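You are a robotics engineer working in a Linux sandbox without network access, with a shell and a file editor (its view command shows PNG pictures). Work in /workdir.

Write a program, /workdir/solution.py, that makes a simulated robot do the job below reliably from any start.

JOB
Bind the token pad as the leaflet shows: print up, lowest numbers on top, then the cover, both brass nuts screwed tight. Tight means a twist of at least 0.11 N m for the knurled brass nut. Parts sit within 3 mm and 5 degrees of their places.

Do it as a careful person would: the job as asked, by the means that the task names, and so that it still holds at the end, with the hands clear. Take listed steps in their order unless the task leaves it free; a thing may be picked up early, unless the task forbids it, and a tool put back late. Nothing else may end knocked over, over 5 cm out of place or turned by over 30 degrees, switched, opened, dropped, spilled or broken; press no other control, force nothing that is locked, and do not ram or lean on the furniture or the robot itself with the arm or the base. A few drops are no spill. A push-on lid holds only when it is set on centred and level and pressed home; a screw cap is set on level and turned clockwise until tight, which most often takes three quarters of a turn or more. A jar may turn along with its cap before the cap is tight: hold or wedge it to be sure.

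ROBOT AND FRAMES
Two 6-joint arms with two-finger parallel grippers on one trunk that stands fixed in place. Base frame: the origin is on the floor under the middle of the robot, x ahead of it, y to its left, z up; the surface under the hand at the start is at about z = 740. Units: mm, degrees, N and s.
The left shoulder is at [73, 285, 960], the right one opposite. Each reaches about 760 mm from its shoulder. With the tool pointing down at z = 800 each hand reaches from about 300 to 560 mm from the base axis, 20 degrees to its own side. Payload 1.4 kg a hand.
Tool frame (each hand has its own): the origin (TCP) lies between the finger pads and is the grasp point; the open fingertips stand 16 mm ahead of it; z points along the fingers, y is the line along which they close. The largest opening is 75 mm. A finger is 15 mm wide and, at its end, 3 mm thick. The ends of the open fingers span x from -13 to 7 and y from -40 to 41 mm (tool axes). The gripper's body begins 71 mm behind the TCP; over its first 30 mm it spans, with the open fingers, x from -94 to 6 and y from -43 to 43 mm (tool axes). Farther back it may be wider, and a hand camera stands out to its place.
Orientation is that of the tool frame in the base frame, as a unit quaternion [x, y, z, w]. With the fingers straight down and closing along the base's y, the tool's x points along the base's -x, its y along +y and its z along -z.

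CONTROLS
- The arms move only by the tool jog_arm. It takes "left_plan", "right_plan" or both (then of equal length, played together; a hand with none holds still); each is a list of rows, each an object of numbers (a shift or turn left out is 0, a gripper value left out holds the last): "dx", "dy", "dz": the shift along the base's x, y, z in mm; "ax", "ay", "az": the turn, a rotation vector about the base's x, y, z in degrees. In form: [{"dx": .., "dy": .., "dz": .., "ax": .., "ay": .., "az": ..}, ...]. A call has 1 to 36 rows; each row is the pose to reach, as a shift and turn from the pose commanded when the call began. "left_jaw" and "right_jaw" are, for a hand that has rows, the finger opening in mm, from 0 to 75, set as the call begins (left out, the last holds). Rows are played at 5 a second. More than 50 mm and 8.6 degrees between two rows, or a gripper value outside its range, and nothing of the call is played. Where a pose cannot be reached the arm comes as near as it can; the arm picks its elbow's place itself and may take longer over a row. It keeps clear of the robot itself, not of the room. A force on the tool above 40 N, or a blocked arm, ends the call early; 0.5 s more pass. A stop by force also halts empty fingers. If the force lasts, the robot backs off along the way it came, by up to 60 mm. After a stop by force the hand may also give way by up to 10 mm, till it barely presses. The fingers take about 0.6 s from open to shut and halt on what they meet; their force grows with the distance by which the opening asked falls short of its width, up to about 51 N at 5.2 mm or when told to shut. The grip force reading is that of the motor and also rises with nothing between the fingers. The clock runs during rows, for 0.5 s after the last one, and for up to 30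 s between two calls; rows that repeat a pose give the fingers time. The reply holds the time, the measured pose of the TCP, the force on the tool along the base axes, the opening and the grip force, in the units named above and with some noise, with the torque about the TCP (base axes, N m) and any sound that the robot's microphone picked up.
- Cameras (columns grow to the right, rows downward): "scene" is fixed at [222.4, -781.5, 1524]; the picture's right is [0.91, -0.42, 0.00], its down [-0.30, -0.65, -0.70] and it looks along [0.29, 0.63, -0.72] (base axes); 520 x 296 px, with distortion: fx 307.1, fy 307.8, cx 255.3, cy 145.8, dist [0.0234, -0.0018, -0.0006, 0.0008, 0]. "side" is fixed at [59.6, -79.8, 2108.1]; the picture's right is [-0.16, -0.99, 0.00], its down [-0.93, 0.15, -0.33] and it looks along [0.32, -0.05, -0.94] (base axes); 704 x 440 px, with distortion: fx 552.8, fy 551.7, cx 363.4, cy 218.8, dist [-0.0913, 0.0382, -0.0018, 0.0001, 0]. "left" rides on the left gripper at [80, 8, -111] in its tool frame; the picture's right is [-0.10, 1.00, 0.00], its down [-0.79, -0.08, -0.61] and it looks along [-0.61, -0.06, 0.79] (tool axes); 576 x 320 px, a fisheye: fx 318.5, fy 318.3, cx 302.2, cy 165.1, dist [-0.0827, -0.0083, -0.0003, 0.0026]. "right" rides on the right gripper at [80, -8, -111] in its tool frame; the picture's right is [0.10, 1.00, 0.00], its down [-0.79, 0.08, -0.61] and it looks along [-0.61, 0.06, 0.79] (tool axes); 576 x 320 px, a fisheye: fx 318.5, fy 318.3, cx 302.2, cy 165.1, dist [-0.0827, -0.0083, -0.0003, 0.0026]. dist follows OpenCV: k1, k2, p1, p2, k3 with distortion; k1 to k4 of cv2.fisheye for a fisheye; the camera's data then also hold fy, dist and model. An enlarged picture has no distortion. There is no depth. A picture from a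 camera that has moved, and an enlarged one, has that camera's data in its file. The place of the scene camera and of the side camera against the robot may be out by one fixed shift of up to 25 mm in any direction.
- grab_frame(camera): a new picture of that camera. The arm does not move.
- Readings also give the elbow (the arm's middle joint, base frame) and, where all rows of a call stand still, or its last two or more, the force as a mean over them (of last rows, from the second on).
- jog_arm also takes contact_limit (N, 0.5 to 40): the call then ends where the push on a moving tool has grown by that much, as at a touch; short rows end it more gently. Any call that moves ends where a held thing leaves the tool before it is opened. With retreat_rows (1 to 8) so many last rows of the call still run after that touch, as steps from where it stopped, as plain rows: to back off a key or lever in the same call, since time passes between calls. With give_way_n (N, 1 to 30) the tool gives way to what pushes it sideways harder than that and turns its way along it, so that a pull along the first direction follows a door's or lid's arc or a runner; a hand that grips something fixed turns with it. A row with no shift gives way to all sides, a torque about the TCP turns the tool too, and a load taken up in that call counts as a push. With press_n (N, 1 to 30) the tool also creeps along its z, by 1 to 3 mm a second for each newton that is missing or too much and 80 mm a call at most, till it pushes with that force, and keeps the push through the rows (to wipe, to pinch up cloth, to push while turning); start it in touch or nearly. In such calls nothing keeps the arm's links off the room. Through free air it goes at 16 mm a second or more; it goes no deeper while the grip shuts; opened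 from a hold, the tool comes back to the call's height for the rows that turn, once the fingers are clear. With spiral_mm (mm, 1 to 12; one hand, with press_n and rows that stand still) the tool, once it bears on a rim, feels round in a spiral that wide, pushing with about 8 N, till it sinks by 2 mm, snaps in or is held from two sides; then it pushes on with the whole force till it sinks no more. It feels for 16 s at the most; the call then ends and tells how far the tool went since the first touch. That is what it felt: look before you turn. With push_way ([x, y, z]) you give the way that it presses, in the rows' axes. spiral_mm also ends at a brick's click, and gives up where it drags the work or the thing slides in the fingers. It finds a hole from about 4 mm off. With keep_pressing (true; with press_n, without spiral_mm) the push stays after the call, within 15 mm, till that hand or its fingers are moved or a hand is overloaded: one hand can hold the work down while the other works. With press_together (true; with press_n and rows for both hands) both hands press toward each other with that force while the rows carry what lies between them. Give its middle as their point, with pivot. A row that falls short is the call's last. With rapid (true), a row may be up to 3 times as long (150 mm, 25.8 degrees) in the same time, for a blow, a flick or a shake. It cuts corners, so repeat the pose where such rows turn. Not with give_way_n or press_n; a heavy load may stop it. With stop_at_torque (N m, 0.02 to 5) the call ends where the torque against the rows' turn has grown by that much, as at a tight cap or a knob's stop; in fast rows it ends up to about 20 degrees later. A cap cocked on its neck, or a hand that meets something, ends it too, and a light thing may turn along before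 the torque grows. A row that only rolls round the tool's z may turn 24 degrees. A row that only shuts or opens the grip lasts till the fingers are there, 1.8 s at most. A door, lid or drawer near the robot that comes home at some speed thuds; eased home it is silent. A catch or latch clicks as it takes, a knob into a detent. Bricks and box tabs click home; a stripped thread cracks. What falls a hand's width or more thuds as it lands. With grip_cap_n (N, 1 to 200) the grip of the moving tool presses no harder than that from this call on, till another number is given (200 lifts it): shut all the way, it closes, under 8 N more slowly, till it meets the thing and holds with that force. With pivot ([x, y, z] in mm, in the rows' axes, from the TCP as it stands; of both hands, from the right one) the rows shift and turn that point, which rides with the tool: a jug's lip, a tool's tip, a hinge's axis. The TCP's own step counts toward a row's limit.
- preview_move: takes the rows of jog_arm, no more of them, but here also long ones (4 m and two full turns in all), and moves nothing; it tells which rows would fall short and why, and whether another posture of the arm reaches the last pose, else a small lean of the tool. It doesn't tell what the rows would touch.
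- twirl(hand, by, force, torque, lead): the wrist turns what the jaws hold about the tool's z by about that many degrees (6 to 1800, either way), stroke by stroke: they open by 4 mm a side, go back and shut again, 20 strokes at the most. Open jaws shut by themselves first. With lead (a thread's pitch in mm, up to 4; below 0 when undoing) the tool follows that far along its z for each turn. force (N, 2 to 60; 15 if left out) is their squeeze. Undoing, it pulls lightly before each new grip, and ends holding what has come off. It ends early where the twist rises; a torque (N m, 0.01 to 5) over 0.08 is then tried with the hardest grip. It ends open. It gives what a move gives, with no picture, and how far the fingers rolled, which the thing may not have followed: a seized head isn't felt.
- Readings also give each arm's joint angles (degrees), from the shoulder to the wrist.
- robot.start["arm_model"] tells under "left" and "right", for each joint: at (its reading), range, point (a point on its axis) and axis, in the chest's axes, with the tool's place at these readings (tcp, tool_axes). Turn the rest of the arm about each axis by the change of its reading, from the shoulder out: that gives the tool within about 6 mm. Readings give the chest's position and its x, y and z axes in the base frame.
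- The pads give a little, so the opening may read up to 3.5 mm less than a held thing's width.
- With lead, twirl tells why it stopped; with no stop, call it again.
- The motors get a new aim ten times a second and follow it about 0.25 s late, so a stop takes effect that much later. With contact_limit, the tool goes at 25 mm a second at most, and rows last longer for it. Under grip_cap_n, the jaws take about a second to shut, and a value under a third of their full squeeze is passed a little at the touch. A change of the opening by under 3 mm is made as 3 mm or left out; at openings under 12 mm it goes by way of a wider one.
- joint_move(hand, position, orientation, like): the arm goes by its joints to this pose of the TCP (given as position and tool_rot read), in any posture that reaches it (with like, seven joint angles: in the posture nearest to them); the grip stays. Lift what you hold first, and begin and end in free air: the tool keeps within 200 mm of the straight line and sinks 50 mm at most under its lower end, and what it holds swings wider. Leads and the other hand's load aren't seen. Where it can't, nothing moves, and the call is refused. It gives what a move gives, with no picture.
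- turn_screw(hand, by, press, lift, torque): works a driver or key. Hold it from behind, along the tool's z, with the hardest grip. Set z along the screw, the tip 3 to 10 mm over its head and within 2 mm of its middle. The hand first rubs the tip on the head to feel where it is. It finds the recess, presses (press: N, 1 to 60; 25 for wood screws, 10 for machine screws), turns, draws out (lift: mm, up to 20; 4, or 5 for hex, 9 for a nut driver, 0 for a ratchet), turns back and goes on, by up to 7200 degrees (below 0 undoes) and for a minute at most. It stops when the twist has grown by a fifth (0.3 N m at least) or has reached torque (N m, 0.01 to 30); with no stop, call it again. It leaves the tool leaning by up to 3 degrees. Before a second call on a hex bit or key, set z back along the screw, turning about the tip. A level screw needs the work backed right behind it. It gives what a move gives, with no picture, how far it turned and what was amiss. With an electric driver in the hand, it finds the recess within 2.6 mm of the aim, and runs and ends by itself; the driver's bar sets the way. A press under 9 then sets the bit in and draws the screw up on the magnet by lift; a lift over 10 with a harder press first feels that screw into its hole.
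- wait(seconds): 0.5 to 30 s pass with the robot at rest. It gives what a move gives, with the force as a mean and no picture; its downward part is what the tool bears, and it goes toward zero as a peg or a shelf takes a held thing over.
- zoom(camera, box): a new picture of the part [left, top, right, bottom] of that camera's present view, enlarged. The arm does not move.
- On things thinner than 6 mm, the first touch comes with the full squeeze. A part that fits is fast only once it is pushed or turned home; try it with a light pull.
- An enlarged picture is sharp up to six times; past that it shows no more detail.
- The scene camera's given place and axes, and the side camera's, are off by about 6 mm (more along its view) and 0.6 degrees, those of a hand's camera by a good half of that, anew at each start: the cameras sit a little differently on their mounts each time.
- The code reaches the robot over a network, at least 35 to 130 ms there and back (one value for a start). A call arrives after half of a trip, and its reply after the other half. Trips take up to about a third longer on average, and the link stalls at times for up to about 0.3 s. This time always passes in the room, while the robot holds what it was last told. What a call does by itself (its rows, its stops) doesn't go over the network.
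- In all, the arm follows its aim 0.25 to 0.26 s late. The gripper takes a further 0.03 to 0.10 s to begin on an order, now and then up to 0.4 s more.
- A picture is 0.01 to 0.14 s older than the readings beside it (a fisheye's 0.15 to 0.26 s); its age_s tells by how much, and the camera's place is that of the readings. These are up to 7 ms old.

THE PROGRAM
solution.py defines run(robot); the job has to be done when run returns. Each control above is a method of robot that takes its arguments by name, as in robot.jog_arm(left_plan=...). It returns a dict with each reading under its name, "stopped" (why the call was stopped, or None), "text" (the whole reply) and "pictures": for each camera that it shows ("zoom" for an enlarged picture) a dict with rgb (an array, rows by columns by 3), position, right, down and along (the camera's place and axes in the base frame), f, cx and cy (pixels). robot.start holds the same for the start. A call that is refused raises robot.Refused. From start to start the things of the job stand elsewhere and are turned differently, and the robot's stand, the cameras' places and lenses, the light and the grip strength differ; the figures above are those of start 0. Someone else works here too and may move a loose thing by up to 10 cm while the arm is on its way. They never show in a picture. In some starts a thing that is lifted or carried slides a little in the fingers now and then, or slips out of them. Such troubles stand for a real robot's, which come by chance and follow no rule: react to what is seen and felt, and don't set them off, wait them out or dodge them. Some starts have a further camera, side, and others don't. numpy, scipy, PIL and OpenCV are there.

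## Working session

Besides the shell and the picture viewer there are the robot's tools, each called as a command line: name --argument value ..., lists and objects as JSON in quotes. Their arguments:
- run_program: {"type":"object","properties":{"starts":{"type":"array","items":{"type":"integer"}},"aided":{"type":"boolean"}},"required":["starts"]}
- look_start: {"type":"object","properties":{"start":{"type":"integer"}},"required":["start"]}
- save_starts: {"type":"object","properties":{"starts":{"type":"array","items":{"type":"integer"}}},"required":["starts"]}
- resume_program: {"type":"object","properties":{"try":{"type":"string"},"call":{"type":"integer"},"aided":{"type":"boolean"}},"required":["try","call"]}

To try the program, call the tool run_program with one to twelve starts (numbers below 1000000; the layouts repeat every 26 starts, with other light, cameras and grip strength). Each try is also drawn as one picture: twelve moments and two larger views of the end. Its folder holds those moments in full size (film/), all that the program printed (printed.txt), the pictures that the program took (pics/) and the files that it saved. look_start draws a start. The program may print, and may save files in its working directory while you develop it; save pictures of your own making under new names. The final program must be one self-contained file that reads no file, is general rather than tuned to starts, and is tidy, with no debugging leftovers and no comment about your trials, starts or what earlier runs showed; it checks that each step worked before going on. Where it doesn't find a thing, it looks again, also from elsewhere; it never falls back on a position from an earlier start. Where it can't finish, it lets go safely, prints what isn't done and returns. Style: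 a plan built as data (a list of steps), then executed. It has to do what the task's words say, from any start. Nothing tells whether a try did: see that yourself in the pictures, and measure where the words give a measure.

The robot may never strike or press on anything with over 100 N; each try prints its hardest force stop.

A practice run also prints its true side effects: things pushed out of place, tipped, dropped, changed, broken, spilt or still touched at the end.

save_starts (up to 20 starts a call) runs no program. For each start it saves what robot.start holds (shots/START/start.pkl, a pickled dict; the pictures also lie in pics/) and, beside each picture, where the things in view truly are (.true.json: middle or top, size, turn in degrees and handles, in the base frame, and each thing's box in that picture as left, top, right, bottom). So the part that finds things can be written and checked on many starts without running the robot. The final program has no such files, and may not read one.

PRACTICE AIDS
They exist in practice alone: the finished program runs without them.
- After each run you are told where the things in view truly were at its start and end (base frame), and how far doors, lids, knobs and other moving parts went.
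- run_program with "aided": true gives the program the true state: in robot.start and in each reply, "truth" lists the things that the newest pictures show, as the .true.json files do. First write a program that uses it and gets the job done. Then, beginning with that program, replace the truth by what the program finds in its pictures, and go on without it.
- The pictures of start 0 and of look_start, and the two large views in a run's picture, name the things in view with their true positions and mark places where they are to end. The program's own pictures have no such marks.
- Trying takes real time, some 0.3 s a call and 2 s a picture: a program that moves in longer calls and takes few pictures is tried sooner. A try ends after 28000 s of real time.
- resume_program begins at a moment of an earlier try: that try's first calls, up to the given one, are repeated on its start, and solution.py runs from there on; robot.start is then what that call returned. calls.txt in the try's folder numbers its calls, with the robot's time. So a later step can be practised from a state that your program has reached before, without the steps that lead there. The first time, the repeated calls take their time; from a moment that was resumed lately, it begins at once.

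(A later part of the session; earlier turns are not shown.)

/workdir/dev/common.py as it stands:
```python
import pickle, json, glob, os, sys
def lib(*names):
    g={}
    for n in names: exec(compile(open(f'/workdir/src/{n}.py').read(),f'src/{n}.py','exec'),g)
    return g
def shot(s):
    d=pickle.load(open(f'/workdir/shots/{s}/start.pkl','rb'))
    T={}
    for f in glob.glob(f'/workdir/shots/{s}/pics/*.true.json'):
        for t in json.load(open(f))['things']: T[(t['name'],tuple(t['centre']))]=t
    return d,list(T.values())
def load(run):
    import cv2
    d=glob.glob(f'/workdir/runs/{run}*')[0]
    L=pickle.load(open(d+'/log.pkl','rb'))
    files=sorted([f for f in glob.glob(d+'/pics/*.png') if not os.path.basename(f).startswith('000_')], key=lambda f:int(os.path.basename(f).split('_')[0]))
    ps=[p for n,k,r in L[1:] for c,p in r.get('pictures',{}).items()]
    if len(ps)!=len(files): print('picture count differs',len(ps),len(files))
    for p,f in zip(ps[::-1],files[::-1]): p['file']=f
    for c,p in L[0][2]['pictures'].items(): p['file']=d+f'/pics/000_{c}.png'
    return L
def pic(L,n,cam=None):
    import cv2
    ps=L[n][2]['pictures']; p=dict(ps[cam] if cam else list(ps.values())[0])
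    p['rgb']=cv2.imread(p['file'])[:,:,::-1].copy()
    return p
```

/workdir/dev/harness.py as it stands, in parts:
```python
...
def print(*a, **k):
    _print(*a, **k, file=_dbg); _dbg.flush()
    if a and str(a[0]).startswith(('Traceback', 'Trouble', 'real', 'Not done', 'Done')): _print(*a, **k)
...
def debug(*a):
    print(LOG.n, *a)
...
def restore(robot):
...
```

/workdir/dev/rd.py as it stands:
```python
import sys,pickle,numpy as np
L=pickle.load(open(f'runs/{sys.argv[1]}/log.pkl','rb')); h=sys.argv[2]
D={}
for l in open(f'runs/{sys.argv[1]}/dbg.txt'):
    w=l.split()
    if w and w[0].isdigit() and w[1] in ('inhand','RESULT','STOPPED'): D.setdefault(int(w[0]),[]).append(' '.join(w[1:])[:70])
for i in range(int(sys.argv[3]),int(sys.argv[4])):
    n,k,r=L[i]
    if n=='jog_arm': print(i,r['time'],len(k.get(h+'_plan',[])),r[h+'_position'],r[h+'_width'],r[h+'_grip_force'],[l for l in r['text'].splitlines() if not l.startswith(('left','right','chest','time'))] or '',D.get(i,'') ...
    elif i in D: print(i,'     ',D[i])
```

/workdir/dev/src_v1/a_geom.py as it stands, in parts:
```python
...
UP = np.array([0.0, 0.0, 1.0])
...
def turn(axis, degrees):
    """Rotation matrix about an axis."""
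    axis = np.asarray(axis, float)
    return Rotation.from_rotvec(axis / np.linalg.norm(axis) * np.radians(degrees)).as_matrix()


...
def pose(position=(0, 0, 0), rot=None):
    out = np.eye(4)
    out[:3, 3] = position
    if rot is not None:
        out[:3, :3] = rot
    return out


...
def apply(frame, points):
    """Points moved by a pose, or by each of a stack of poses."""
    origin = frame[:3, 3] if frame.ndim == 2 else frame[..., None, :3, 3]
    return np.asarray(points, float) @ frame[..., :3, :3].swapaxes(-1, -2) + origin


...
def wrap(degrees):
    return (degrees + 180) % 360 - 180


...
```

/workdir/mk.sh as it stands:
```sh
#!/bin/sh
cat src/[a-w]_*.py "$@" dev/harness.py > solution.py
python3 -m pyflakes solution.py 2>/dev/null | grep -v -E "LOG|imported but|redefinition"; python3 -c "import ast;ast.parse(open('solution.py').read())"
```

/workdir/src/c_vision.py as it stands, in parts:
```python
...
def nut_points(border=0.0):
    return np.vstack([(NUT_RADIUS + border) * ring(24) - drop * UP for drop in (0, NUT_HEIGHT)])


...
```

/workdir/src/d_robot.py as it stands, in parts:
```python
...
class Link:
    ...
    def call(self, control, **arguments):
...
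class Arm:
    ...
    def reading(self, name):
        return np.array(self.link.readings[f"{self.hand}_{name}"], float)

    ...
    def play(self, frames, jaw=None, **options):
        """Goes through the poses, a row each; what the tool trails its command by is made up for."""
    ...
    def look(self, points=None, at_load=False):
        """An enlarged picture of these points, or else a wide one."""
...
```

View /workdir/dev/t.png

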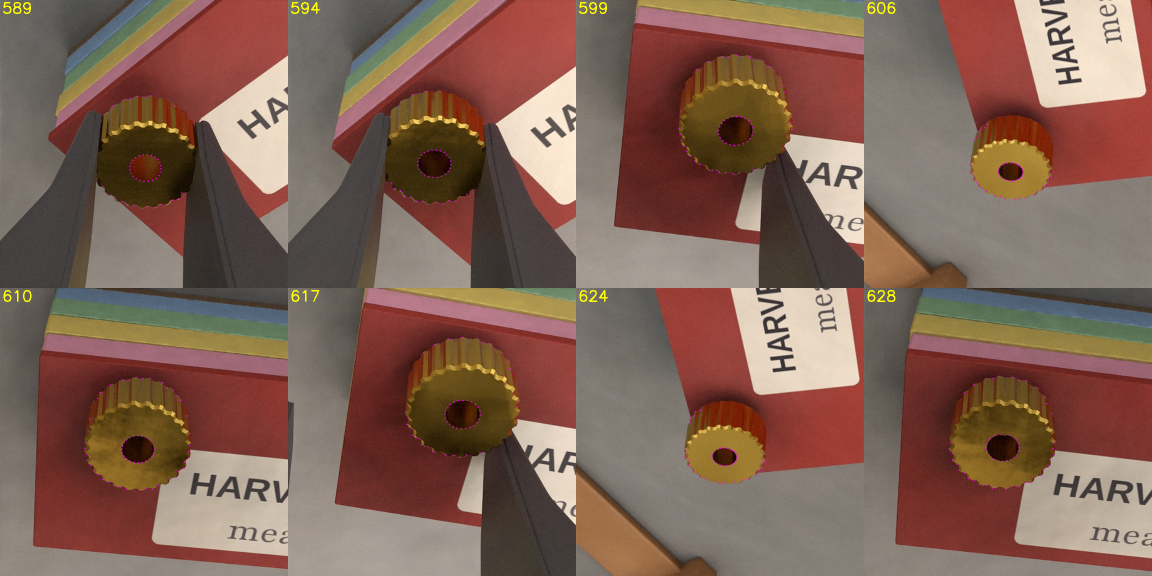

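```bash
cd /workdir && cat dev/nc.py dev/n3.py; cat rs.sh; ls runs | tail -14; cut -c1-200 runs/032*/dbg.txt | tail -60
```

```text
def truth(tag):
    t = LOG.log[-1][2].get('truth')
    debug('TRUTH', tag, [(th['name'][:8], th['centre'], th['yaw'], th['tilt']) for th in t or [] if ('nut' in str(th.get('name')) and th['centre'][2]>760) or 'pad cover' in str(th.get('name'))])
def brief(r):
    return [l for l in r['text'].splitlines() if not l.startswith(('left_','right_','chest'))]
def run(robot):
    b = restore(robot); arm=b.arms[1]
    def state(tag):
        m=[arm.reading('moment')]
        for _ in range(3):
            r=b.link.call('wait', seconds=0.5); m.append(arm.reading('moment'))
        arm.look(apply(pose(centre-12*UP), nut_points(14)), at_load=True)
        t={th['name'][:3]:th for th in LOG.log[-1][2]['truth'] if th['centre'][2]>780}
        debug(tag, 'roll', arm.reading('joint angles')[-1], arm.tool()[:3,3], round(180-tilt_of(arm.tool()),1), arm.reading('wrist_force'), np.mean(m,0).round(3)*100, 'pad', t['red']['centre'][:2], t['red']['yaw'], 'REL', wrap(t['knu']['yaw']-t['red']['yaw']))
    def roll(by, **o):
        tool = arm.tool(); n=max(int(abs(by)/3),1)
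        st = arm.play([pose(tool[:3,3], turn(UP,-by*(i+1)/n)@tool[:3,:3]) for i in range(n)], **o); state(f'roll {by} {o} {str(st)[:20]}')
    centre=arm.tool()[:3,3]
    arm.jaws(40)
    y=yaw_of(arm.tool())+180
    arm.settle(pointing((*centre[:2], 797.5+16-4.5), y), [[0,0,12]], 0.8, 4)
    arm.jaws(0, grip_cap_n=200); state('shut')
    for k in range(5): roll(-12, press_n=5)
    for k in range(6): roll(12, press_n=5)
    arm.play([arm.tool()]*10, press_n=27); state('pressed')
    for k in range(5): roll(9, press_n=27)
    for k in range(8): roll(-12, press_n=27)
#!/bin/sh
# rs.sh run tag extra.py... : build with an embedded checkpoint
run=$1; tag=$2; shift; shift
./mk.sh "$@"
python3 - $run $tag <<'P'
import sys,glob,pickle,base64,zlib
f=glob.glob(f'runs/{sys.argv[1]}*/ck_{sys.argv[2]}.pkl')[0]; raw=open(f,'rb').read()
open('solution.py','a').write('STATE = %r\n'%base64.b64encode(zlib.compress(raw)).decode())
print(f,'call',pickle.loads(raw)['call'])
P
030_start4
031_start4
032_start0
032_start11
032_start12
032_start14
032_start2
032_start5
033_start0
033_start11
033_start2
033_start4
033_start5
033_start8
319 round [429.24 -98.47 795.  ] tilt 0.0 score 0.88 found 1.0 err 0.065
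320 round [326.17 -92.79 795.  ] tilt 0.0 score 0.84 found 1.0 err 0.092
320 posts 103.22923826144178 [-1.64 -0.7  -1.11]
321 settle True [ 0.81 -0.55  0.62  0.82 -0.71  0.05]
322 settle True [ 0.7   0.05 -0.07  0.68 -0.07  0.19]
323 settle False [-0.08  0.34  0.03 -0.09  0.21  0.07]
325 fit right blue True [1.   0.96 0.57 0.68 1.   1.  ] [379.03 -78.84 809.4 ] 177.04 tilt 3.62 []
325 inhand [-0.2  -0.01  0.08  0.02 -0.07  0.07]
328 fit right blue True [1.   0.96 0.55 0.68 0.81 0.44] [375.62 -77.36 787.81] 176.71 tilt 2.02 []
328 inhand [ 0.24  0.13  0.22  0.05 -1.74 -0.01]
328 RESULT (2, -3) (2.5, -2.5) PASS [17.88 14.22] [-0.6  0.3 -0.2] [-0.9  -0.44 -0.29  0.    0.28 -0.12] 2.5772017061921346
333 fit right blue True [1.   0.92 0.59 0.7  1.   1.  ] [391.68  12.61 829.38] 176.79 tilt 0.84 []
333 inhand [-0.05 -0.03 -0.28 -0.06  0.09  0.05]
334 round [424.46 -96.94 795.  ] tilt 0.0 score 0.88 found 1.0 err 0.057
335 round [321.36 -91.1  795.  ] tilt 0.0 score 0.85 found 1.0 err 0.057
335 posts 103.26355769237922 [-4.81  1.67 -1.04]
336 settle True [ 0.37 -0.08  0.79  0.37 -0.08  0.52]
338 fit right blue True [1.   0.96 0.59 0.68 1.   1.  ] [374.94 -77.34 808.49] 176.72 tilt 2.77 []
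338 inhand [-0.18 -0.01  0.2   0.03  0.02 -0.04]
341 fit right blue True [1.   0.92 0.57 0.68 0.62 0.44] [372.61 -75.92 782.01] 177.04 tilt 0.77 []
341 inhand [ 0.45 -0.13  0.36  0.1  -0.11 -0.03]
341 RESULT (0, -3) (0, -2.5) PASS [22.36 21.25] [ 2.1  1.6 -1.6] [-1.4  -0.76 -6.21 -0.34  0.53  0.31] 0.7473403115567555
346 fit right blue True [1.   0.96 0.59 0.68 1.   1.  ] [387.9   14.79 829.71] 176.65 tilt 1.18 []
346 inhand [-0.35 -0.07 -0.35 -0.29  0.07  0.04]
347 round [422.59 -94.82 795.  ] tilt 0.0 score 0.87 found 1.0 err 0.06
348 round [319.39 -89.69 795.  ] tilt 0.0 score 0.83 found 1.0 err 0.099
348 posts 103.32974044455229 [-1.96  1.83 -0.95]
349 settle True [ 0.1   0.32 -0.13  0.11  0.29  0.12]
351 fit right blue True [1.   0.96 0.57 0.7  1.   1.  ] [373.04 -75.43 809.46] 177.13 tilt 3.79 []
351 inhand [-0.31  0.27 -0.1   0.23  0.09  0.01]
354 fit right blue True [1.   0.96 0.57 0.68 0.69 0.5 ] [372.05 -75.16 782.94] 176.98 tilt 1.0 []
354 inhand [ 0.39 -0.06  0.07  0.04 -0.11 -0.01]
354 RESULT (-2, -3) (-2.5, -2.5) PASS [21.79 20.17] [ 5.9  5.2 -3.6] [-2.08 -1.34 -5.08 -0.37  0.92 -0.05] 0.4814204657892441
359 fit right blue True [1.   1.   0.59 0.68 1.   1.  ] [384.83  17.08 830.32] 177.04 tilt 1.21 []
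359 inhand [-0.13 -0.07 -0.05 -0.36  0.14 -0.07]
360 round [422.14 -93.56 795.  ] tilt 0.0 score 0.87 found 1.0 err 0.085
361 round [319.   -88.41 795.  ] tilt 0.0 score 0.82 found 1.0 err 0.096
361 posts 103.27717285508388 [-0.36  1.21 -1.03]
362 settle True [ 0.15 -0.97 -0.78  0.14 -1.35 -0.77]
363 settle True [ 0.56 -0.19  0.77  0.56  0.04  0.92]
364 settle True [0.   0.11 0.16 0.   0.13 0.14]
366 fit right blue True [1.   0.96 0.59 0.68 1.   1.  ] [371.61 -73.81 809.71] 177.22 tilt 5.86 []
366 inhand [-0.11  0.03 -0.13  0.18 -0.03 -0.04]
369 fit right blue True [1.   0.96 0.59 0.7  0.56 0.56] [369.25 -71.96 786.67] 177.02 tilt 0.47 []
369 inhand [ 0.15  0.14  0.3   0.15 -0.03  0.15]
369 RESULT (3, -5) (2.5, -2.5) PASS [17.38 16.98] [-0.8  0.  -0.8] [-0.14  0.31 -1.61 -0.26  0.2  -0.27] 0.5593133228800894
374 fit right blue True [1.   0.88 0.55 0.7  1.   1.  ] [383.98  18.04 830.25] 177.05 tilt 1.25 []
374 inhand [-0.2   0.18 -0.1  -0.25 -0.08 -0.1 ]
375 round [417.94 -91.78 795.  ] tilt 0.0 score 0.89 found 1.0 err 0.061
376 round [314.67 -86.67 795.  ] tilt 0.0 score 0.85 found 1.0 err 0.112
376 posts 103.40077906977018 [-4.37  1.89 -0.85]
377 settle True [ 1.16 -0.69 -0.61  1.15 -0.96 -0.43]
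378 settle True [-0.24  0.53  0.43 -0.25  0.68  0.13]
379 settle False [-0.05 -0.06 -0.07 -0.06  0.08 -0.36]
381 fit right blue True [1.   0.96 0.59 0.66 1.   1.  ] [367.79 -71.67 809.45] 177.02 tilt 6.01 []
381 inhand [ 0.27 -0.37 -0.09  0.17  0.04  0.05]
384 fit right blue True [1.   0.96 0.59 0.68 0.88 0.5 ] [368.03 -71.59 783.21] 177.28 tilt 1.0 []
384 inhand [-0.07 -0.17  0.15  0.07  0.22 -0.15]
384 RESULT (-3, -5) (-2.5, -2.5) PASS [21.55 20.02] [ 1.5  1.6 -1.2] [-2.09 -1.25 -5.09 -0.41  1.09  0.26] 0.47541143039716915
real 694 calls 385
```

```bash
cd /workdir && grep -v " fit \| round " runs/031_start4/dbg.txt | cut -c1-220 | tail -32; python3 - <<'E'
import pickle,numpy as np
np.set_printoptions(suppress=True,precision=3,linewidth=200)
L=pickle.load(open('runs/031_start4/log.pkl','rb'))
for n,k,r in L[::-1]:
    if r.get('truth'):
        for t in r['truth']: print(t)
        break
# free-air moment against force
from scipy.spatial.transform import Rotation as R
X=[];Y=[]
for run in ('033_start2','033_start4'):
  L=pickle.load(open(f'runs/{run}/log.pkl','rb'))
  for n,k,r in L:
    if n=='wait' and r['right_position'][2]>830:
        M=R.from_quat(r['right_tool_rot']).as_matrix(); F=M.T@r['right_wrist_force']; m=M.T@r['right_moment']
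        X.append([*F,1]);Y.append(m)
  X=np.array(X);Y=np.array(Y); c=np.linalg.lstsq(X,Y,rcond=None)[0]; print(run,len(X),c.T,Y.std(0),(Y-X@c).std(0), X.std(0)); X=[];Y=[]
E
```

```text
2 settle True [-0.07 -0.01  1.66]
8 shut roll -26.5 [359.85 -94.84 809.86] 0.6 [0.6 0.3 0.2] [-3.8  1.   0.8] pad [314.0, -133.0] -129.0 REL 77.0
14 roll -12 {'press_n': 5} None roll -36.4 [360.89 -94.38 809.49] 0.6 [0.6 1.  5.7] [  4.8   4.  -10.2] pad [319.0, -138.0] -123.0 REL 81.0
20 roll -12 {'press_n': 5} None roll -47.4 [360.55 -94.24 808.93] 0.6 [0.8 0.2 7.6] [  6.5  13.2 -10.5] pad [319.0, -138.0] -123.0 REL 93.0
26 roll -12 {'press_n': 5} None roll -58.3 [360.55 -94.27 808.84] 0.6 [1.7 1.5 8.4] [ 2.8 26.5 -9.3] pad [320.0, -138.0] -123.0 REL 105.0
32 roll -12 {'press_n': 5} None roll -70.0 [360.48 -94.66 808.77] 0.5 [-0.4  0.7  8.7] [-0.8 23.5 -9.5] pad [320.0, -139.0] -123.0 REL 117.0
38 roll -12 {'press_n': 5} None roll -81.5 [361.11 -95.22 808.81] 0.5 [0.1 1.1 9.3] [ 3.2 16.  -9.5] pad [321.0, -139.0] -123.0 REL 129.0
44 roll 12 {'press_n': 5} None roll -71.3 [361.22 -95.45 808.67] 0.8 [-1.5 -0.8  7.4] [-3.  26.5  4.7] pad [321.0, -139.0] -123.0 REL 119.0
50 roll 12 {'press_n': 5} None roll -60.0 [361.98 -95.4  808.6 ] 1.0 [-1.9 -0.4  6.7] [-0.8  6.8  4.5] pad [321.0, -138.0] -123.0 REL 107.0
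56 roll 12 {'press_n': 5} None roll -49.2 [362.25 -95.4  808.51] 1.2 [-0.7 -0.7  7.6] [-4.  18.2  7.8] pad [321.0, -138.0] -123.0 REL 96.0
62 roll 12 {'press_n': 5} None roll -38.9 [362.76 -95.69 808.43] 1.2 [-1.  -0.9  8.8] [-3.2 16.7 13.8] pad [321.0, -138.0] -123.0 REL 84.0
68 roll 12 {'press_n': 5} None roll -28.0 [362.11 -95.   808.55] 1.3 [-1.6 -0.6  7.6] [ 1.7 12.2 14.8] pad [318.0, -135.0] -127.0 REL 77.0
74 roll 12 {'press_n': 5} None roll -16.9 [361.97 -94.19 808.47] 1.2 [-1.2 -0.1  7.9] [-14.5   1.5  10.5] pad [313.0, -126.0] -135.0 REL 72.0
80 pressed roll -16.7 [362.69 -93.7  805.99] 1.0 [-2.8 -2.3 23.7] [-10.3  28.5  10.3] pad [314.0, -126.0] -136.0 REL 73.0
86 roll 9 {'press_n': 27} None roll -9.6 [363.22 -93.92 805.82] 1.2 [-0.2  0.2 26.9] [-11.3  33.5  26.2] pad [314.0, -126.0] -136.0 REL 65.0
92 roll 9 {'press_n': 27} None roll -2.0 [364.04 -93.9  806.02] 1.0 [-2.4 -1.5 27.3] [-14.5  27.8  29.2] pad [313.0, -124.0] -138.0 REL 59.0
98 roll 9 {'press_n': 27} None roll 6.5 [363.85 -91.7  805.47] 0.9 [-0.5  0.  27.2] [-20.   25.5  31. ] pad [310.0, -113.0] -146.0 REL 58.0
104 roll 9 {'press_n': 27} None roll 14.2 [364.17 -89.26 805.08] 1.6 [-1.2 -0.9 27.4] [-22.5  21.2  27.8] pad [309.0, -102.0] -155.0 REL 58.0
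110 roll 9 {'press_n': 27} None roll 22.6 [364.51 -86.45 804.49] 2.6 [-1.1 -2.4 27.2] [-21.2  19.2  27. ] pad [309.0, -90.0] -164.0 REL 58.0
116 roll -12 {'press_n': 27} None roll 15.6 [364.46 -84.48 804.15] 3.3 [-2.7 -1.2 28.2] [-29.3  27.2 -25. ] pad [310.0, -90.0] -163.0 REL 61.0
122 roll -12 {'press_n': 27} None roll 4.7 [364.77 -83.79 804.14] 3.2 [-2.8 -1.5 27.7] [-17.   27.5 -21.5] pad [310.0, -91.0] -162.0 REL 73.0
128 roll -12 {'press_n': 27} None roll -6.4 [365.44 -83.56 803.94] 2.9 [ 0.2 -0.1 27.5] [-10.8  34.5 -16.5] pad [311.0, -91.0] -162.0 REL 86.0
134 roll -12 {'press_n': 27} None roll -17.4 [366.22 -83.92 803.74] 2.9 [-2.6  0.5 28.3] [ -5.3  37.  -12.8] pad [311.0, -91.0] -162.0 REL 99.0
140 roll -12 {'press_n': 27} None roll -27.9 [366.57 -84.   803.58] 2.6 [-1.3  1.2 28.4] [-2.8 42.  -8.2] pad [312.0, -92.0] -161.0 REL 110.0
146 roll -12 {'press_n': 27} None roll -38.9 [366.85 -83.6  803.25] 2.3 [-2.4  2.3 27.8] [  3.   51.8 -12.2] pad [313.0, -92.0] -161.0 REL 122.0
152 roll -12 {'press_n': 27} None roll -49.8 [367.26 -83.77 802.83] 2.6 [-2.   1.1 28.1] [-11.2  64.5 -10.3] pad [315.0, -92.0] -162.0 REL 135.0
158 roll -12 {'press_n': 27} None roll -61.2 [368.32 -83.79 802.62] 2.6 [-4.9  0.6 28.6] [-10.   63.8  -8.2] pad [316.0, -93.0] -162.0 REL 148.0
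real 275 calls 158
{'name': 'back board', 'centre': [316.0, -93.0, 767.0], 'size': [150.0, 54.0, 55.0], 'yaw': -162.0, 'tilt': 0, 'foot_top_z': [740.0, 795.0]}
{'name': 'blue token wad', 'centre': [317.0, -93.0, 749.0], 'size': [150.0, 54.0, 10.0], 'yaw': -162.0, 'tilt': 0, 'foot_top_z': [744.0, 754.0]}
{'name': 'green token wad', 'centre': [317.0, -93.0, 759.0], 'size': [150.0, 54.0, 10.0], 'yaw': -162.0, 'tilt': 0, 'foot_top_z': [754.0, 764.0]}
{'name': 'yellow token wad', 'centre': [317.0, -93.0, 769.0], 'size': [150.0, 54.0, 10.0], 'yaw': -162.0, 'tilt': 0, 'foot_top_z': [764.0, 774.0]}
{'name': 'pink token wad', 'centre': [317.0, -93.0, 779.0], 'size': [150.0, 54.0, 10.0], 'yaw': -162.0, 'tilt': 0, 'foot_top_z': [774.0, 784.0]}
{'name': 'red pad cover', 'centre': [316.0, -93.0, 785.0], 'size': [150.0, 54.0, 3.0], 'yaw': -162.0, 'tilt': 0, 'foot_top_z': [784.0, 787.0]}
{'name': 'knurled brass nut', 'centre': [457.0, 386.0, 745.0], 'size': [22.0, 22.0, 11.0], 'yaw': 126.0, 'tilt': 0, 'foot_top_z': [740.0, 751.0]}
{'name': 'knurled brass nut', 'centre': [371.0, -93.0, 792.0], 'size': [22.0, 22.0, 11.0], 'yaw': -14.0, 'tilt': 0, 'foot_top_z': [787.0, 798.0]}
{'name': 'cover rest', 'centre': [610.0, -10.0, 747.0], 'size': [112.0, 40.0, 14.0], 'yaw': -90.0, 'tilt': 0, 'foot_top_z': [740.0, 754.0]}
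{'name': 'leaflet', 'centre': [826.0, -119.0, 873.0], 'size': [420.0, 193.0, 265.0], 'yaw': -88.0, 'tilt': 0, 'foot_top_z': [740.0, 1005.0]}
033_start2 101 [[-0.002  0.001 -0.006  0.014]
 [-0.005  0.004 -0.01   0.003]
 [-0.002 -0.002 -0.009  0.016]] [0.026 0.03  0.022] [0.026 0.028 0.021] [1.053 0.831 0.875 0.   ]
033_start4 115 [[-0.001  0.001 -0.004  0.019]
 [-0.008  0.004 -0.01   0.008]
 [-0.001  0.003 -0.009  0.012]] [0.025 0.03  0.024] [0.025 0.027 0.022] [1.18  0.746 0.832 0.   ]
```

```bash
cd /workdir && for s in 4 11; do echo "== $s"; grep -E "tighten|STOPPED|regrip|stroke|on post" runs/033_start$s/dbg.txt | grep -B4 -A1 -E "tighten" | cut -c1-130; done; grep -E "tighten|STOPPED|regrip|stroke|on post|Trouble" runs/033_start2/dbg.txt | tail -42 | cut -c1-130
```

```text
== 4
610 regrip [ 2.78  0.09 -0.  ] [ 0.16  0.83 -0.64] 20.7
611 STOPPED stopped in row 27 (right hand): the torque grew by the amount asked; the commanded pose is now the measured one
611 stroke 216 192 [355.65 -99.09 799.01] [-0.2 -0.7  0.1] [0.01 0.08 0.02]
618 regrip [ 0.5  -4.63  0.  ] [-0.01  1.05  0.33] 20.7
623 tighten 0 0.135 [-2.5 -0.4 22.5] [ 357.3  -102.98  806.63]
627 tighten 1 0.095 [-2.8 -0.9 24.8] [ 357.95 -102.91  805.41]
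631 tighten 2 -0.058 [-0.5  0.  26. ] [ 358.27 -102.91  804.05]
635 tighten 3 0.132 [-2.4 -0.1 27. ] [ 358.77 -102.69  802.96]
639 tighten 4 0.222 [ 0.  -0.3 26.5] [ 359.12 -102.7   802.73]
643 tighten 5 0.29 [-1.3 -2.  27.6] [ 359.41 -102.55  802.47]
651 on post [-0.21  0.37 11.78]
--
815 regrip [ 1.25 -0.82 -0.  ] [ 0.53 -0.99 -0.53] 20.4
816 STOPPED stopped in row 8 (right hand): the torque grew by the amount asked; the commanded pose is now the measured one
816 stroke 216 50 [ 284.98 -159.72  797.8 ] [0.3 1.  0. ] [-0.02  0.04 -0.05]
823 regrip [-0.01 -0.72 -0.  ] [-0.67 -0.01 -0.57] 20.4
828 tighten 0 -0.045 [-2.3  0.5 23.7] [ 285.31 -160.19  804.47]
832 tighten 1 0.092 [-1.2  0.6 26.5] [ 285.66 -160.42  803.42]
836 tighten 2 0.227 [-0.8  0.7 27. ] [ 285.65 -160.47  803.06]
840 tighten 3 0.24 [-1.2  0.7 27. ] [ 285.3  -160.39  803.05]
848 on post [-0.33  0.6  11.46]
== 11
630 regrip [ 1.7   5.16 -0.  ] [-0.38  1.23  1.94] 20.1
631 STOPPED stopped in row 24 (right hand): the torque grew by the amount asked; the commanded pose is now the measured one
631 stroke 216 171 [ 386.03 -120.69  798.07] [-1.5  0.1 -1. ] [ 0.08  0.   -0.02]
637 regrip [-1.39  1.46 -0.  ] [-0.18  1.29 -0.1 ] 19.4
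642 tighten 0 0.103 [-1.9 -0.6 23.8] [ 386.85 -117.56  803.7 ]
646 tighten 1 0.12 [-3.9 -2.  23.1] [ 387.36 -116.87  803.07]
650 tighten 2 0.202 [-3.1 -0.9 25.3] [ 388.17 -116.58  802.63]
654 tighten 3 0.285 [-2.7 -0.7 25.9] [ 388.84 -116.14  802.04]
811 stroke 216 216 [ 306.09 -316.42  802.14] [-0.7 -2.3 14. ] [-0.1   0.27  0.  ]
817 regrip [ 0.49  1.13 -0.  ] [-0.18 -1.28 -0.75] 20.5
818 stroke 217 216 [ 306.94 -315.57  801.54] [-2.  -1.3 14.8] [-0.16  0.18  0.09]
824 regrip [ 0.44 -0.02  0.  ] [ 0.22 -0.3   0.06] 20.3
825 stroke 216 215 [ 308.53 -315.12  800.94] [-1.5 -4.2 13.1] [-0.03  0.07  0.08]
832 regrip [0.47 0.49 0.  ] [ 0.86 -0.12  1.64] 20.3
833 stroke 216 216 [ 310.81 -314.39  800.34] [-2.3 -3.9 13.2] [-0.13  0.05  0.05]
839 regrip [ 0.48  0.19 -0.  ] [ 0.43 -0.34  0.95] 20.3
840 stroke 216 215 [ 312.69 -313.79  799.74] [ 0.4 -2.6 14.1] [-0.14  0.18  0.08]
846 regrip [ 0.2   0.58 -0.  ] [ 0.52 -0.54  0.82] 20.5
847 stroke 216 216 [ 314.18 -313.71  799.14] [-0.1 -1.  12.3] [-0.17  0.02  0.05]
853 regrip [ 0.94  0.69 -0.  ] [-0.01 -0.81  0.57] 20.3
854 stroke 216 215 [ 315.85 -312.35  798.54] [ 1.4 -2.7 13.3] [-0.13  0.24  0.11]
860 regrip [ 0.61  0.2  -0.  ] [-0.23 -0.25  1.22] 20.3
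861 stroke 217 216 [ 317.4  -312.2   797.94] [ 0.1 -2.7 14.9] [-0.11  0.22  0.05]
867 regrip [0.54 1.63 0.  ] [ 0.11  0.34 -0.69] 20.6
868 STOPPED stopped in row 17 (right hand): the torque grew by the amount asked; the commanded pose is now the measured one
868 stroke 217 120 [ 318.74 -311.87  797.7 ] [-0.2  0.5  0. ] [ 0.08  0.04 -0.02]
874 regrip [0.73 6.4  0.  ] [-0.28  0.31 -1.36] 19.5
879 tighten 0 0.355 [-1.7  0.8 24.9] [ 319.51 -305.84  803.81]
883 tighten 1 0.353 [-0.6  1.  27.2] [ 318.1  -305.45  803.28]
Trouble: the nut isn't down on the cover
904 on post [-0.   -0.2  11.43]
Trouble: the nut isn't on its post
921 on post [ 0.01 -0.23 11.49]
927 regrip [ 1.59  0.11 -0.  ] [-0.22 -0.17 -0.63] 20.0
928 STOPPED stopped in row 3 (right hand): the torque grew by the amount asked; the commanded pose is now the measured one
928 stroke 216 14 [ 325.27 -317.09  798.44] [0.4 1.6 0. ] [-0.08  0.04  0.06]
934 regrip [-0.54  0.49 -0.  ] [ 1.1  -0.12 -0.05] 20.8
939 tighten 0 0.048 [-1.7  2.2 24.2] [ 326.15 -317.24  804.99]
943 tighten 1 -0.07 [-0.6  0.9 23.5] [ 326.44 -317.48  802.71]
947 tighten 2 0.098 [-0.5  1.9 26.2] [ 326.81 -317.34  801.54]
951 tighten 3 0.35 [-0.9  0.8 26.4] [ 326.88 -317.3   800.36]
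955 tighten 4 0.12 [-0.6  0.8 26.6] [ 327.17 -317.59  799.3 ]
959 tighten 5 0.138 [-0.1  1.1 26.8] [ 327.36 -317.76  799.19]
963 tighten 6 0.148 [ 1.1 -0.7 26.6] [ 327.46 -317.65  799.06]
967 tighten 7 0.13 [-0.1 -0.6 25.8] [ 327.74 -317.94  799.19]
971 tighten 8 0.155 [ 0.2 -0.3 27.2] [ 327.83 -317.86  799.13]
975 tighten 9 0.162 [ 0.9 -1.3 28.4] [ 327.31 -317.43  798.66]
979 tighten 10 0.162 [ 0.9 -1.2 27.6] [ 327.68 -317.29  798.68]
983 tighten 11 0.202 [-0.5 -0.5 28.8] [ 328.54 -316.49  798.65]
991 on post [ 0.11 -0.35 11.33]
```

```bash
cd /workdir && awk '$1>=405' runs/033_start2/dbg.txt | grep -E "fit .*cover" | cut -c1-130;  awk '$1>=405' runs/033_start4/dbg.txt | grep -E "fit .*cover" | cut -c1-130; cd dev;  python3 v2.py 033_start2 5 0.45 1.3 473 502 530 537 592 603 610 665 675 683
```

```text
406 fit right cover True [1.   1.   1.   1.   0.38 0.5 ] [ 317.13 -335.59  786.26] 104.11 tilt 0.05 [0.95 1.  ]
410 fit right cover True [1.   0.42 0.91 1.   0.5  0.44] [ 317.25 -336.96  786.71] 103.77 tilt 0.32 [0.93 1.  ]
598 fit right cover True [1.   0.88 0.77 0.91 0.   0.62] [ 305.37 -347.01  786.87] 94.32 tilt 0.37 [0.85 0.58]
670 fit right cover True [1.   1.   0.84 1.   0.   0.5 ] [ 300.78 -371.54  786.77] 72.28 tilt 0.57 [0.85 0.5 ]
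736 fit right cover True [0.96 1.   0.82 0.98 0.   0.44] [ 301.64 -372.43  786.57] 70.4 tilt 0.62 [0.51 0.5 ]
741 fit right cover True [0.88 1.   0.86 0.91 0.   0.38] [ 301.56 -372.17  786.55] 70.38 tilt 0.55 [0.51 0.5 ]
890 fit right cover True [0.75 1.   0.61 1.   0.   0.  ] [ 300.35 -365.78  786.59] 49.52 tilt 0.55 [0.41 0.61]
894 fit right cover True [0.96 1.   0.57 1.   0.   0.  ] [ 300.21 -365.75  786.58] 49.52 tilt 0.53 [0.4  0.08]
898 fit right cover True [1.   1.   0.48 1.   0.   0.  ] [ 300.18 -365.45  786.96] 49.48 tilt 0.52 [0.41 0.11]
903 fit right cover True [1.   1.   0.41 1.   0.   0.  ] [ 299.59 -366.21  786.69] 49.74 tilt 0.68 [0.41 0.58]
912 fit right cover True [1.   1.   0.57 1.   0.   0.  ] [ 300.15 -366.04  786.6 ] 49.54 tilt 0.55 [0.41 0.11]
916 fit right cover True [1.   1.   0.48 1.   0.   0.  ] [ 300.04 -365.76  786.64] 49.47 tilt 0.44 [0.41 0.08]
920 fit right cover True [1.   1.   0.43 1.   0.   0.  ] [ 299.65 -366.22  786.4 ] 49.68 tilt 0.68 [0.41 0.61]
990 fit right cover True [1.   1.   0.55 1.   0.   0.  ] [ 286.79 -360.83  786.96] 31.39 tilt 0.5 [0.39 0.67]
409 fit right cover True [0.58 1.   0.59 0.77 0.88 0.94] [ 297.87 -119.26  801.83] -129.74 tilt 0.3 []
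413 fit right cover True [0.46 1.   0.64 0.73 0.75 0.5 ] [ 296.75 -119.21  790.63] -129.56 tilt 0.03 []
420 fit right cover True [0.71 1.   1.   1.   0.38 0.44] [ 296.88 -118.78  786.99] -129.49 tilt 0.15 [0.95 1.  ]
424 fit right cover True [1.   1.   1.   1.   0.5  0.56] [ 297.66 -118.74  787.63] -129.61 tilt 0.39 [0.95 1.  ]
456 fit right cover True [1.   1.   1.   1.   0.69 0.56] [ 297.65 -119.06  787.69] -129.6 tilt 0.33 [0.96 1.  ]
472 fit right cover True [1.   1.   1.   1.   0.56 0.56] [ 297.5  -119.06  787.78] -129.62 tilt 0.34 [0.97 1.  ]
529 fit right cover True [1.   0.67 0.84 1.   0.   0.38] [ 300.73 -118.67  787.74] -130.38 tilt 0.44 [0.87 0.5 ]
549 fit right cover True [1.   0.67 0.84 1.   0.   0.38] [ 301.19 -119.89  787.67] -130.88 tilt 0.43 [0.86 0.53]
602 fit right cover True [1.   0.75 0.82 1.   0.   0.25] [ 309.09 -127.84  787.63] -135.79 tilt 0.39 [0.85 0.75]
650 fit right cover True [1.   0.75 0.82 1.   0.   0.19] [ 306.41 -119.64  786.97] -136.14 tilt 0.27 [0.85 0.81]
655 fit right cover True [1.   0.75 0.82 1.   0.   0.38] [ 306.42 -119.63  786.98] -136.15 tilt 0.29 [0.85 0.83]
847 fit right cover True [1.   0.75 0.7  1.   0.   0.  ] [ 306.78 -109.46  786.77] -139.94 tilt 0.13 [0.36 0.31]
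```

View /workdir/dev/t.png

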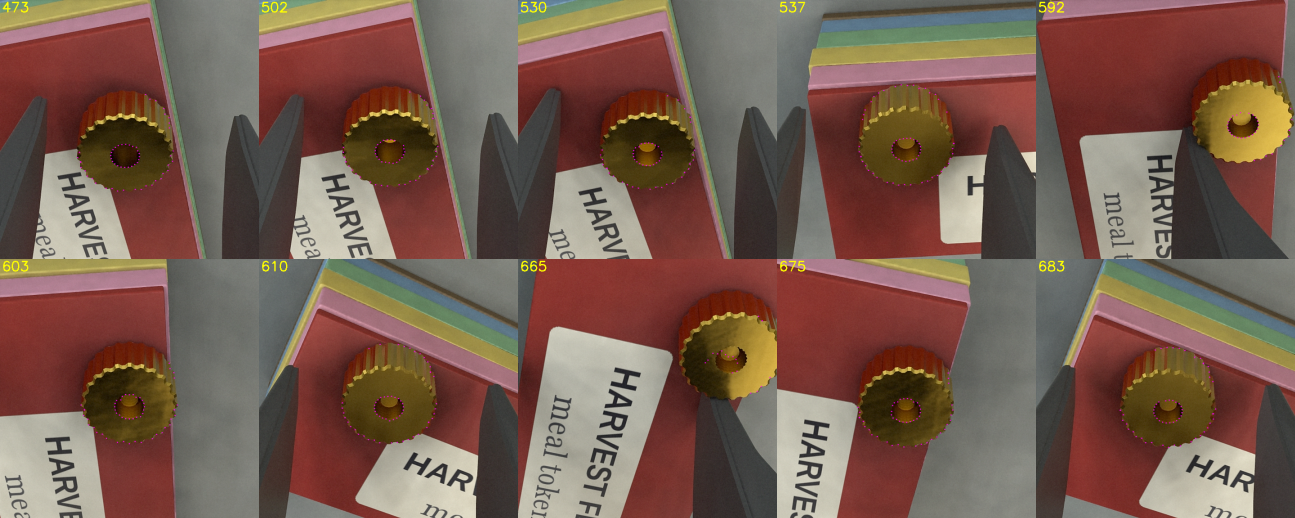

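```bash
cd /workdir && cat > dev/n4.py <<'E'
def run(robot):
    b = restore(robot); arm=b.arms[1]
    centre=arm.tool()[:3,3]
    def state(tag):
        m=[arm.reading('moment')]
        for _ in range(3):
            r=b.link.call('wait', seconds=0.5); m.append(arm.reading('moment'))
        arm.look(apply(pose(centre-12*UP), nut_points(14)), at_load=True)
        t={th['name'][:3]:th for th in LOG.log[-1][2]['truth'] if th['centre'][2]>780}
        debug(tag, 'roll', arm.reading('joint angles')[-1], arm.tool()[:3,3], 'w', arm.reading('width'), arm.reading('wrist_force'), 'M', round(np.mean(m,0)[2],3), 'pad', t['red']['centre'][:2], t['red']['yaw'], 'nut', t['knu']['yaw'], 'REL', wrap(t['knu']['yaw']-t['red']['yaw']))
    def roll(by, dz=0, **o):
        tool = arm.tool(); n=max(int(abs(by)/2.5),1)
        st = arm.play([pose(tool[:3,3]+dz*UP, turn(UP,-by*(i+1)/n)@tool[:3,:3]) for i in range(n)], **o); state(f'roll {by} {dz} {o} {str(st)[:20]}')
    state('start')
    MODE
E
sed 's/MODE/arm.play([arm.tool()] * 8, press_n=26); state("pressed")\n    for k in range(12): roll(7.5, press_n=26)/' dev/n4.py > dev/n5.py; ./rs.sh 033_start2 cover6 dev/n5.py
```

```text
runs/033_start2/ck_cover6.pkl call 407
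```

resume_program --try "033_start2" --call 539 --aided true

```text
start 2: the program ran to its end; ended at 1072 s after 83 calls; force stops 0; side effects: vr pad cover is still touched; vr pad nut1 is still touched; picture: runs/034_start2/film.png
truly, at the start (base frame, mm): back board middle [316.0, -337.0, 767.0], turned 105.0 degrees; blue token wad middle [452.0, -141.0, 745.0], turned 34.0 degrees; green token wad middle [487.0, -300.0, 745.0], turned -138.0 degrees; yellow token wad middle [472.0, 51.0, 745.0], turned -65.0 degrees; pink token wad middle [638.0, -368.0, 745.0], turned -108.0 degrees; red pad cover middle [628.0, -160.0, 755.0], turned -111.0 degrees; knurled brass nut middle [564.0, 122.0, 745.0], turned -25.0 degrees; knurled brass nut middle [567.0, -490.0, 745.0], turned 15.0 degrees
truly, at the end (base frame, mm): back board middle [338.0, -329.0, 767.0], turned 110.0 degrees; blue token wad middle [339.0, -329.0, 749.0], turned 110.0 degrees; green token wad middle [338.0, -329.0, 759.0], turned 110.0 degrees; yellow token wad middle [338.0, -330.0, 769.0], turned 110.0 degrees; pink token wad middle [338.0, -329.0, 779.0], turned 110.0 degrees; red pad cover middle [338.0, -329.0, 785.0], turned 110.0 degrees; knurled brass nut middle [564.0, 122.0, 745.0], turned -25.0 degrees; knurled brass nut middle [340.0, -384.0, 792.0], turned -99.0 degrees; cover rest middle [628.0, -160.0, 747.0], turned -111.0 degrees
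real 172 calls 83
```

```bash
cd /workdir; grep -v " fit \| round " runs/034_start2/dbg.txt | cut -c1-220 | tail -32
```

```text
5 start roll -27.5 [ 326.91 -387.85  809.07] w 20.8 [ 1.7 -0.8  0.9] M -0.032 pad [332.0, -332.0] 111.0 nut -35.0 REL -146.0
11 pressed roll -27.4 [ 327.01 -388.71  805.74] w 20.8 [-2.4  0.8 22.3] M 0.023 pad [332.0, -332.0] 111.0 nut -35.0 REL -146.0
17 roll 7.5 0 {'press_n': 26} None roll -21.9 [ 327.17 -389.79  804.61] w 20.8 [-1.7  0.9 23.6] M 0.12 pad [333.0, -332.0] 111.0 nut -36.0 REL -147.0
23 roll 7.5 0 {'press_n': 26} None roll -14.8 [ 327.37 -389.79  802.09] w 20.5 [-0.6  0.8 23.7] M 0.008 pad [333.0, -332.0] 111.0 nut -36.0 REL -147.0
29 roll 7.5 0 {'press_n': 26} None roll -7.7 [ 328.19 -389.42  799.87] w 19.5 [-1.3  0.6 25.1] M -0.068 pad [333.0, -332.0] 111.0 nut -35.0 REL -146.0
35 roll 7.5 0 {'press_n': 26} None roll -2.3 [ 328.4  -390.07  799.41] w 19.4 [-1.5  0.  26.3] M 0.065 pad [333.0, -332.0] 111.0 nut -39.0 REL -150.0
41 roll 7.5 0 {'press_n': 26} None roll 4.1 [ 328.61 -389.46  799.08] w 19.4 [ 0.1 -0.5 27.3] M 0.128 pad [333.0, -332.0] 111.0 nut -47.0 REL -158.0
47 roll 7.5 0 {'press_n': 26} None roll 10.3 [ 328.82 -389.45  798.85] w 19.4 [-0.2 -0.4 27.8] M 0.122 pad [333.0, -332.0] 111.0 nut -54.0 REL -165.0
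53 roll 7.5 0 {'press_n': 26} None roll 16.7 [ 329.13 -389.07  798.9 ] w 19.4 [ 0.1 -1.8 26.3] M 0.11 pad [334.0, -331.0] 111.0 nut -61.0 REL -172.0
59 roll 7.5 0 {'press_n': 26} None roll 23.7 [ 329.84 -388.23  798.84] w 19.4 [-1.  -0.8 26.1] M 0.143 pad [335.0, -331.0] 111.0 nut -69.0 REL -180.0
65 roll 7.5 0 {'press_n': 26} None roll 30.0 [ 330.12 -388.28  798.67] w 19.4 [-3.  -0.2 27.9] M 0.145 pad [335.0, -330.0] 111.0 nut -77.0 REL 172.0
71 roll 7.5 0 {'press_n': 26} None roll 36.6 [ 330.61 -387.87  798.79] w 19.4 [-0.9 -1.7 27.1] M 0.152 pad [336.0, -330.0] 111.0 nut -84.0 REL 165.0
77 roll 7.5 0 {'press_n': 26} None roll 43.2 [ 331.37 -387.28  798.68] w 19.4 [-2. -1. 27.] M 0.143 pad [337.0, -329.0] 111.0 nut -91.0 REL 158.0
83 roll 7.5 0 {'press_n': 26} None roll 49.7 [ 332.14 -387.07  798.18] w 19.4 [-1.7 -1.2 27.7] M 0.192 pad [338.0, -329.0] 110.0 nut -99.0 REL 151.0
real 172 calls 83
```

```bash
cd /workdir && awk '$1>=470 && $1<=540 || /Trouble: the nut d/' runs/033_start0/dbg.txt | grep -v -E " (cal) " | cut -c1-150 | head -60; python3 dev/rd.py 033_start0 right 484 504 | cut -c1-250
```

```text
470 at grasp [-1.49  0.13 -0.66  0.42  0.3  -0.04] [-4.3  2.2  1.5]
471 shut [-1.18  0.54 -1.77  0.42  0.46 -0.13] 20.4 16.5
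475 round [ 397.05 -360.73  828.64] tilt 0.35 score 0.89 found 0.62 err 0.066
478 round [ 499.68 -257.87  828.64] tilt 0.82 score 0.78 found 0.64 err 0.082
478 inhand [ 0.11  0.06 -0.03  0.03  0.11  0.  ]
479 round [ 489.13 -268.99  795.  ] tilt 0.0 score 0.89 found 1.0 err 0.105
480 settle True [-0.21 -0.46  1.  ]
481 settle True [ 0.1  -0.03  0.62]
483 round [ 489.25 -268.71  810.62] tilt 0.72 score 0.8 found 0.65 err 0.134
483 inhand [ 0.02 -0.07  0.42 -0.    0.   -0.  ]
484 sink 6.0 [ 0.01  0.38 -5.89] [ 0.3 -0.2  0.7]
485 sink 6.0 [-0.3 -0.  -1.4] [ 0.7 -0.2  1.5]
486 sink 4.7 [ 0.   0.1 -0.3] [0.3 0.3 4.4]
488 round [ 490.22 -266.62  803.45] tilt 0.88 score 0.76 found 0.64 err 0.104
488 inhand [-0.27  0.6   3.2   0.   -0.   -0.  ]
488 RESULT nut FAIL [-0.35 -0.21 -0.65] [ 0.9 -0.3  4.7]
491 travel miss [ 3.44 -0.4  13.98  0.13 -1.17 -0.21]
495 round [ 496.52 -260.8   824.32] tilt 0.46 score 0.71 found 0.28 err 0.108
Trouble: the nut doesn't sit well in the fingers
498 round [ 370.74 -266.03  828.4 ] tilt 0.77 score 0.76 found 0.4 err 0.255
500 STOPPED stopped in row 12 (right hand): the force on the tool passed its limit at 43 N (the readings are from after the stop); the commanded pose 
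500 lowered [-5.13  1.7  48.17  1.32  2.38 -0.28] [-0.3  0.5  0.2]
501 sink 6.0 [ 3.09 -0.01 -1.92] [-0.1  0.2  7.2]
506 round [ 392.48 -298.13  751.  ] tilt 0.0 score 0.54 found 0.38 err 0.284
509 round [ 403.24 -275.88  751.  ] tilt 0.0 score 0.6 found 0.43 err 0.307
513 round [ 397.46 -290.41  751.  ] tilt 0.0 score 0.58 found 0.56 err 0.243
517 round [ 400.44 -268.48  751.  ] tilt 0.0 score 0.66 found 0.42 err 0.195
523 round [657.69 176.86 751.  ] tilt 0.0 score 0.92 found 1.0 err 0.099
527 fit right cover True [1.   0.   0.61 0.55 0.   0.56] [ 419.91 -277.87  787.73] 23.18 tilt 0.33 [0.35 1.  ]
528 round [ 366.56 -282.6   801.96] tilt 0.0 score 0.86 found 1.0 err 0.143
528 on post [ 0.97  0.48 16.59]
532 round [ 367.21 -283.36  804.55] tilt 0.0 score 0.69 found 0.68 err 0.133
536 fit right cover True [1.   0.75 0.89 1.   0.   0.12] [ 420.11 -278.25  787.72] 23.23 tilt 0.04 [0.47 1.  ]
537 round [ 367.58 -282.33  801.7 ] tilt 0.0 score 0.81 found 0.78 err 0.158
537 on post [-0.07  0.51 18.71]
484 765.1 6 [480.5, -269.8, 810.1] 20.8 18.8  
485 766.9 6 [480.2, -269.8, 808.7] 20.8 18.1  
486 768.4 5 [480.2, -269.7, 808.4] 20.8 17.7  
488       ['inhand [-0.27 0.6 3.2 0. -0. -0. ]', 'RESULT nut FAIL [-0.35 -0.21 -0.65] [ 0.9 -0.3 4.7]']
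489 771.3 6 [478.5, -270.6, 810.5] 20.8 18.3  
490 772.6 3 [475.6, -270.4, 826.0] 20.6 16.3  
491 775.0 9 [492.7, -259.3, 839.7] 19.9 18.7  
492 777.2 8 [488.6, -261.5, 826.2] 19.9 17.9  
496 784.5 23 [362.7, -266.1, 829.9] 19.9 17.7  
499 787.8 8 [363.1, -266.7, 801.2] 19.9 18.8  
500 790.8 17 [358.2, -266.9, 803.9] 19.9 19.0 ['stops so far: 1, the hardest at 43 N', 'stopped in row 12 (right hand): the force on the tool passed its limit at 43 N (the readings are from after the stop); the commanded pose is now the measured one'
501 792.5 6 [361.3, -266.9, 801.9] 19.9 18.1 ['stops so far: 1, the hardest at 43 N'] 
502 794.7 6 [366.9, -258.2, 803.7] 74.8 0.2 ['stops so far: 1, the hardest at 43 N'] 
503 796.0 4 [360.3, -265.3, 807.4] 75.0 0.0 ['stops so far: 1, the hardest at 43 N'] 
```

```bash
cd /workdir/dev && python3 v2.py 033_start0 5 0.45 1.3 472-535
```

```text
(no output)
```

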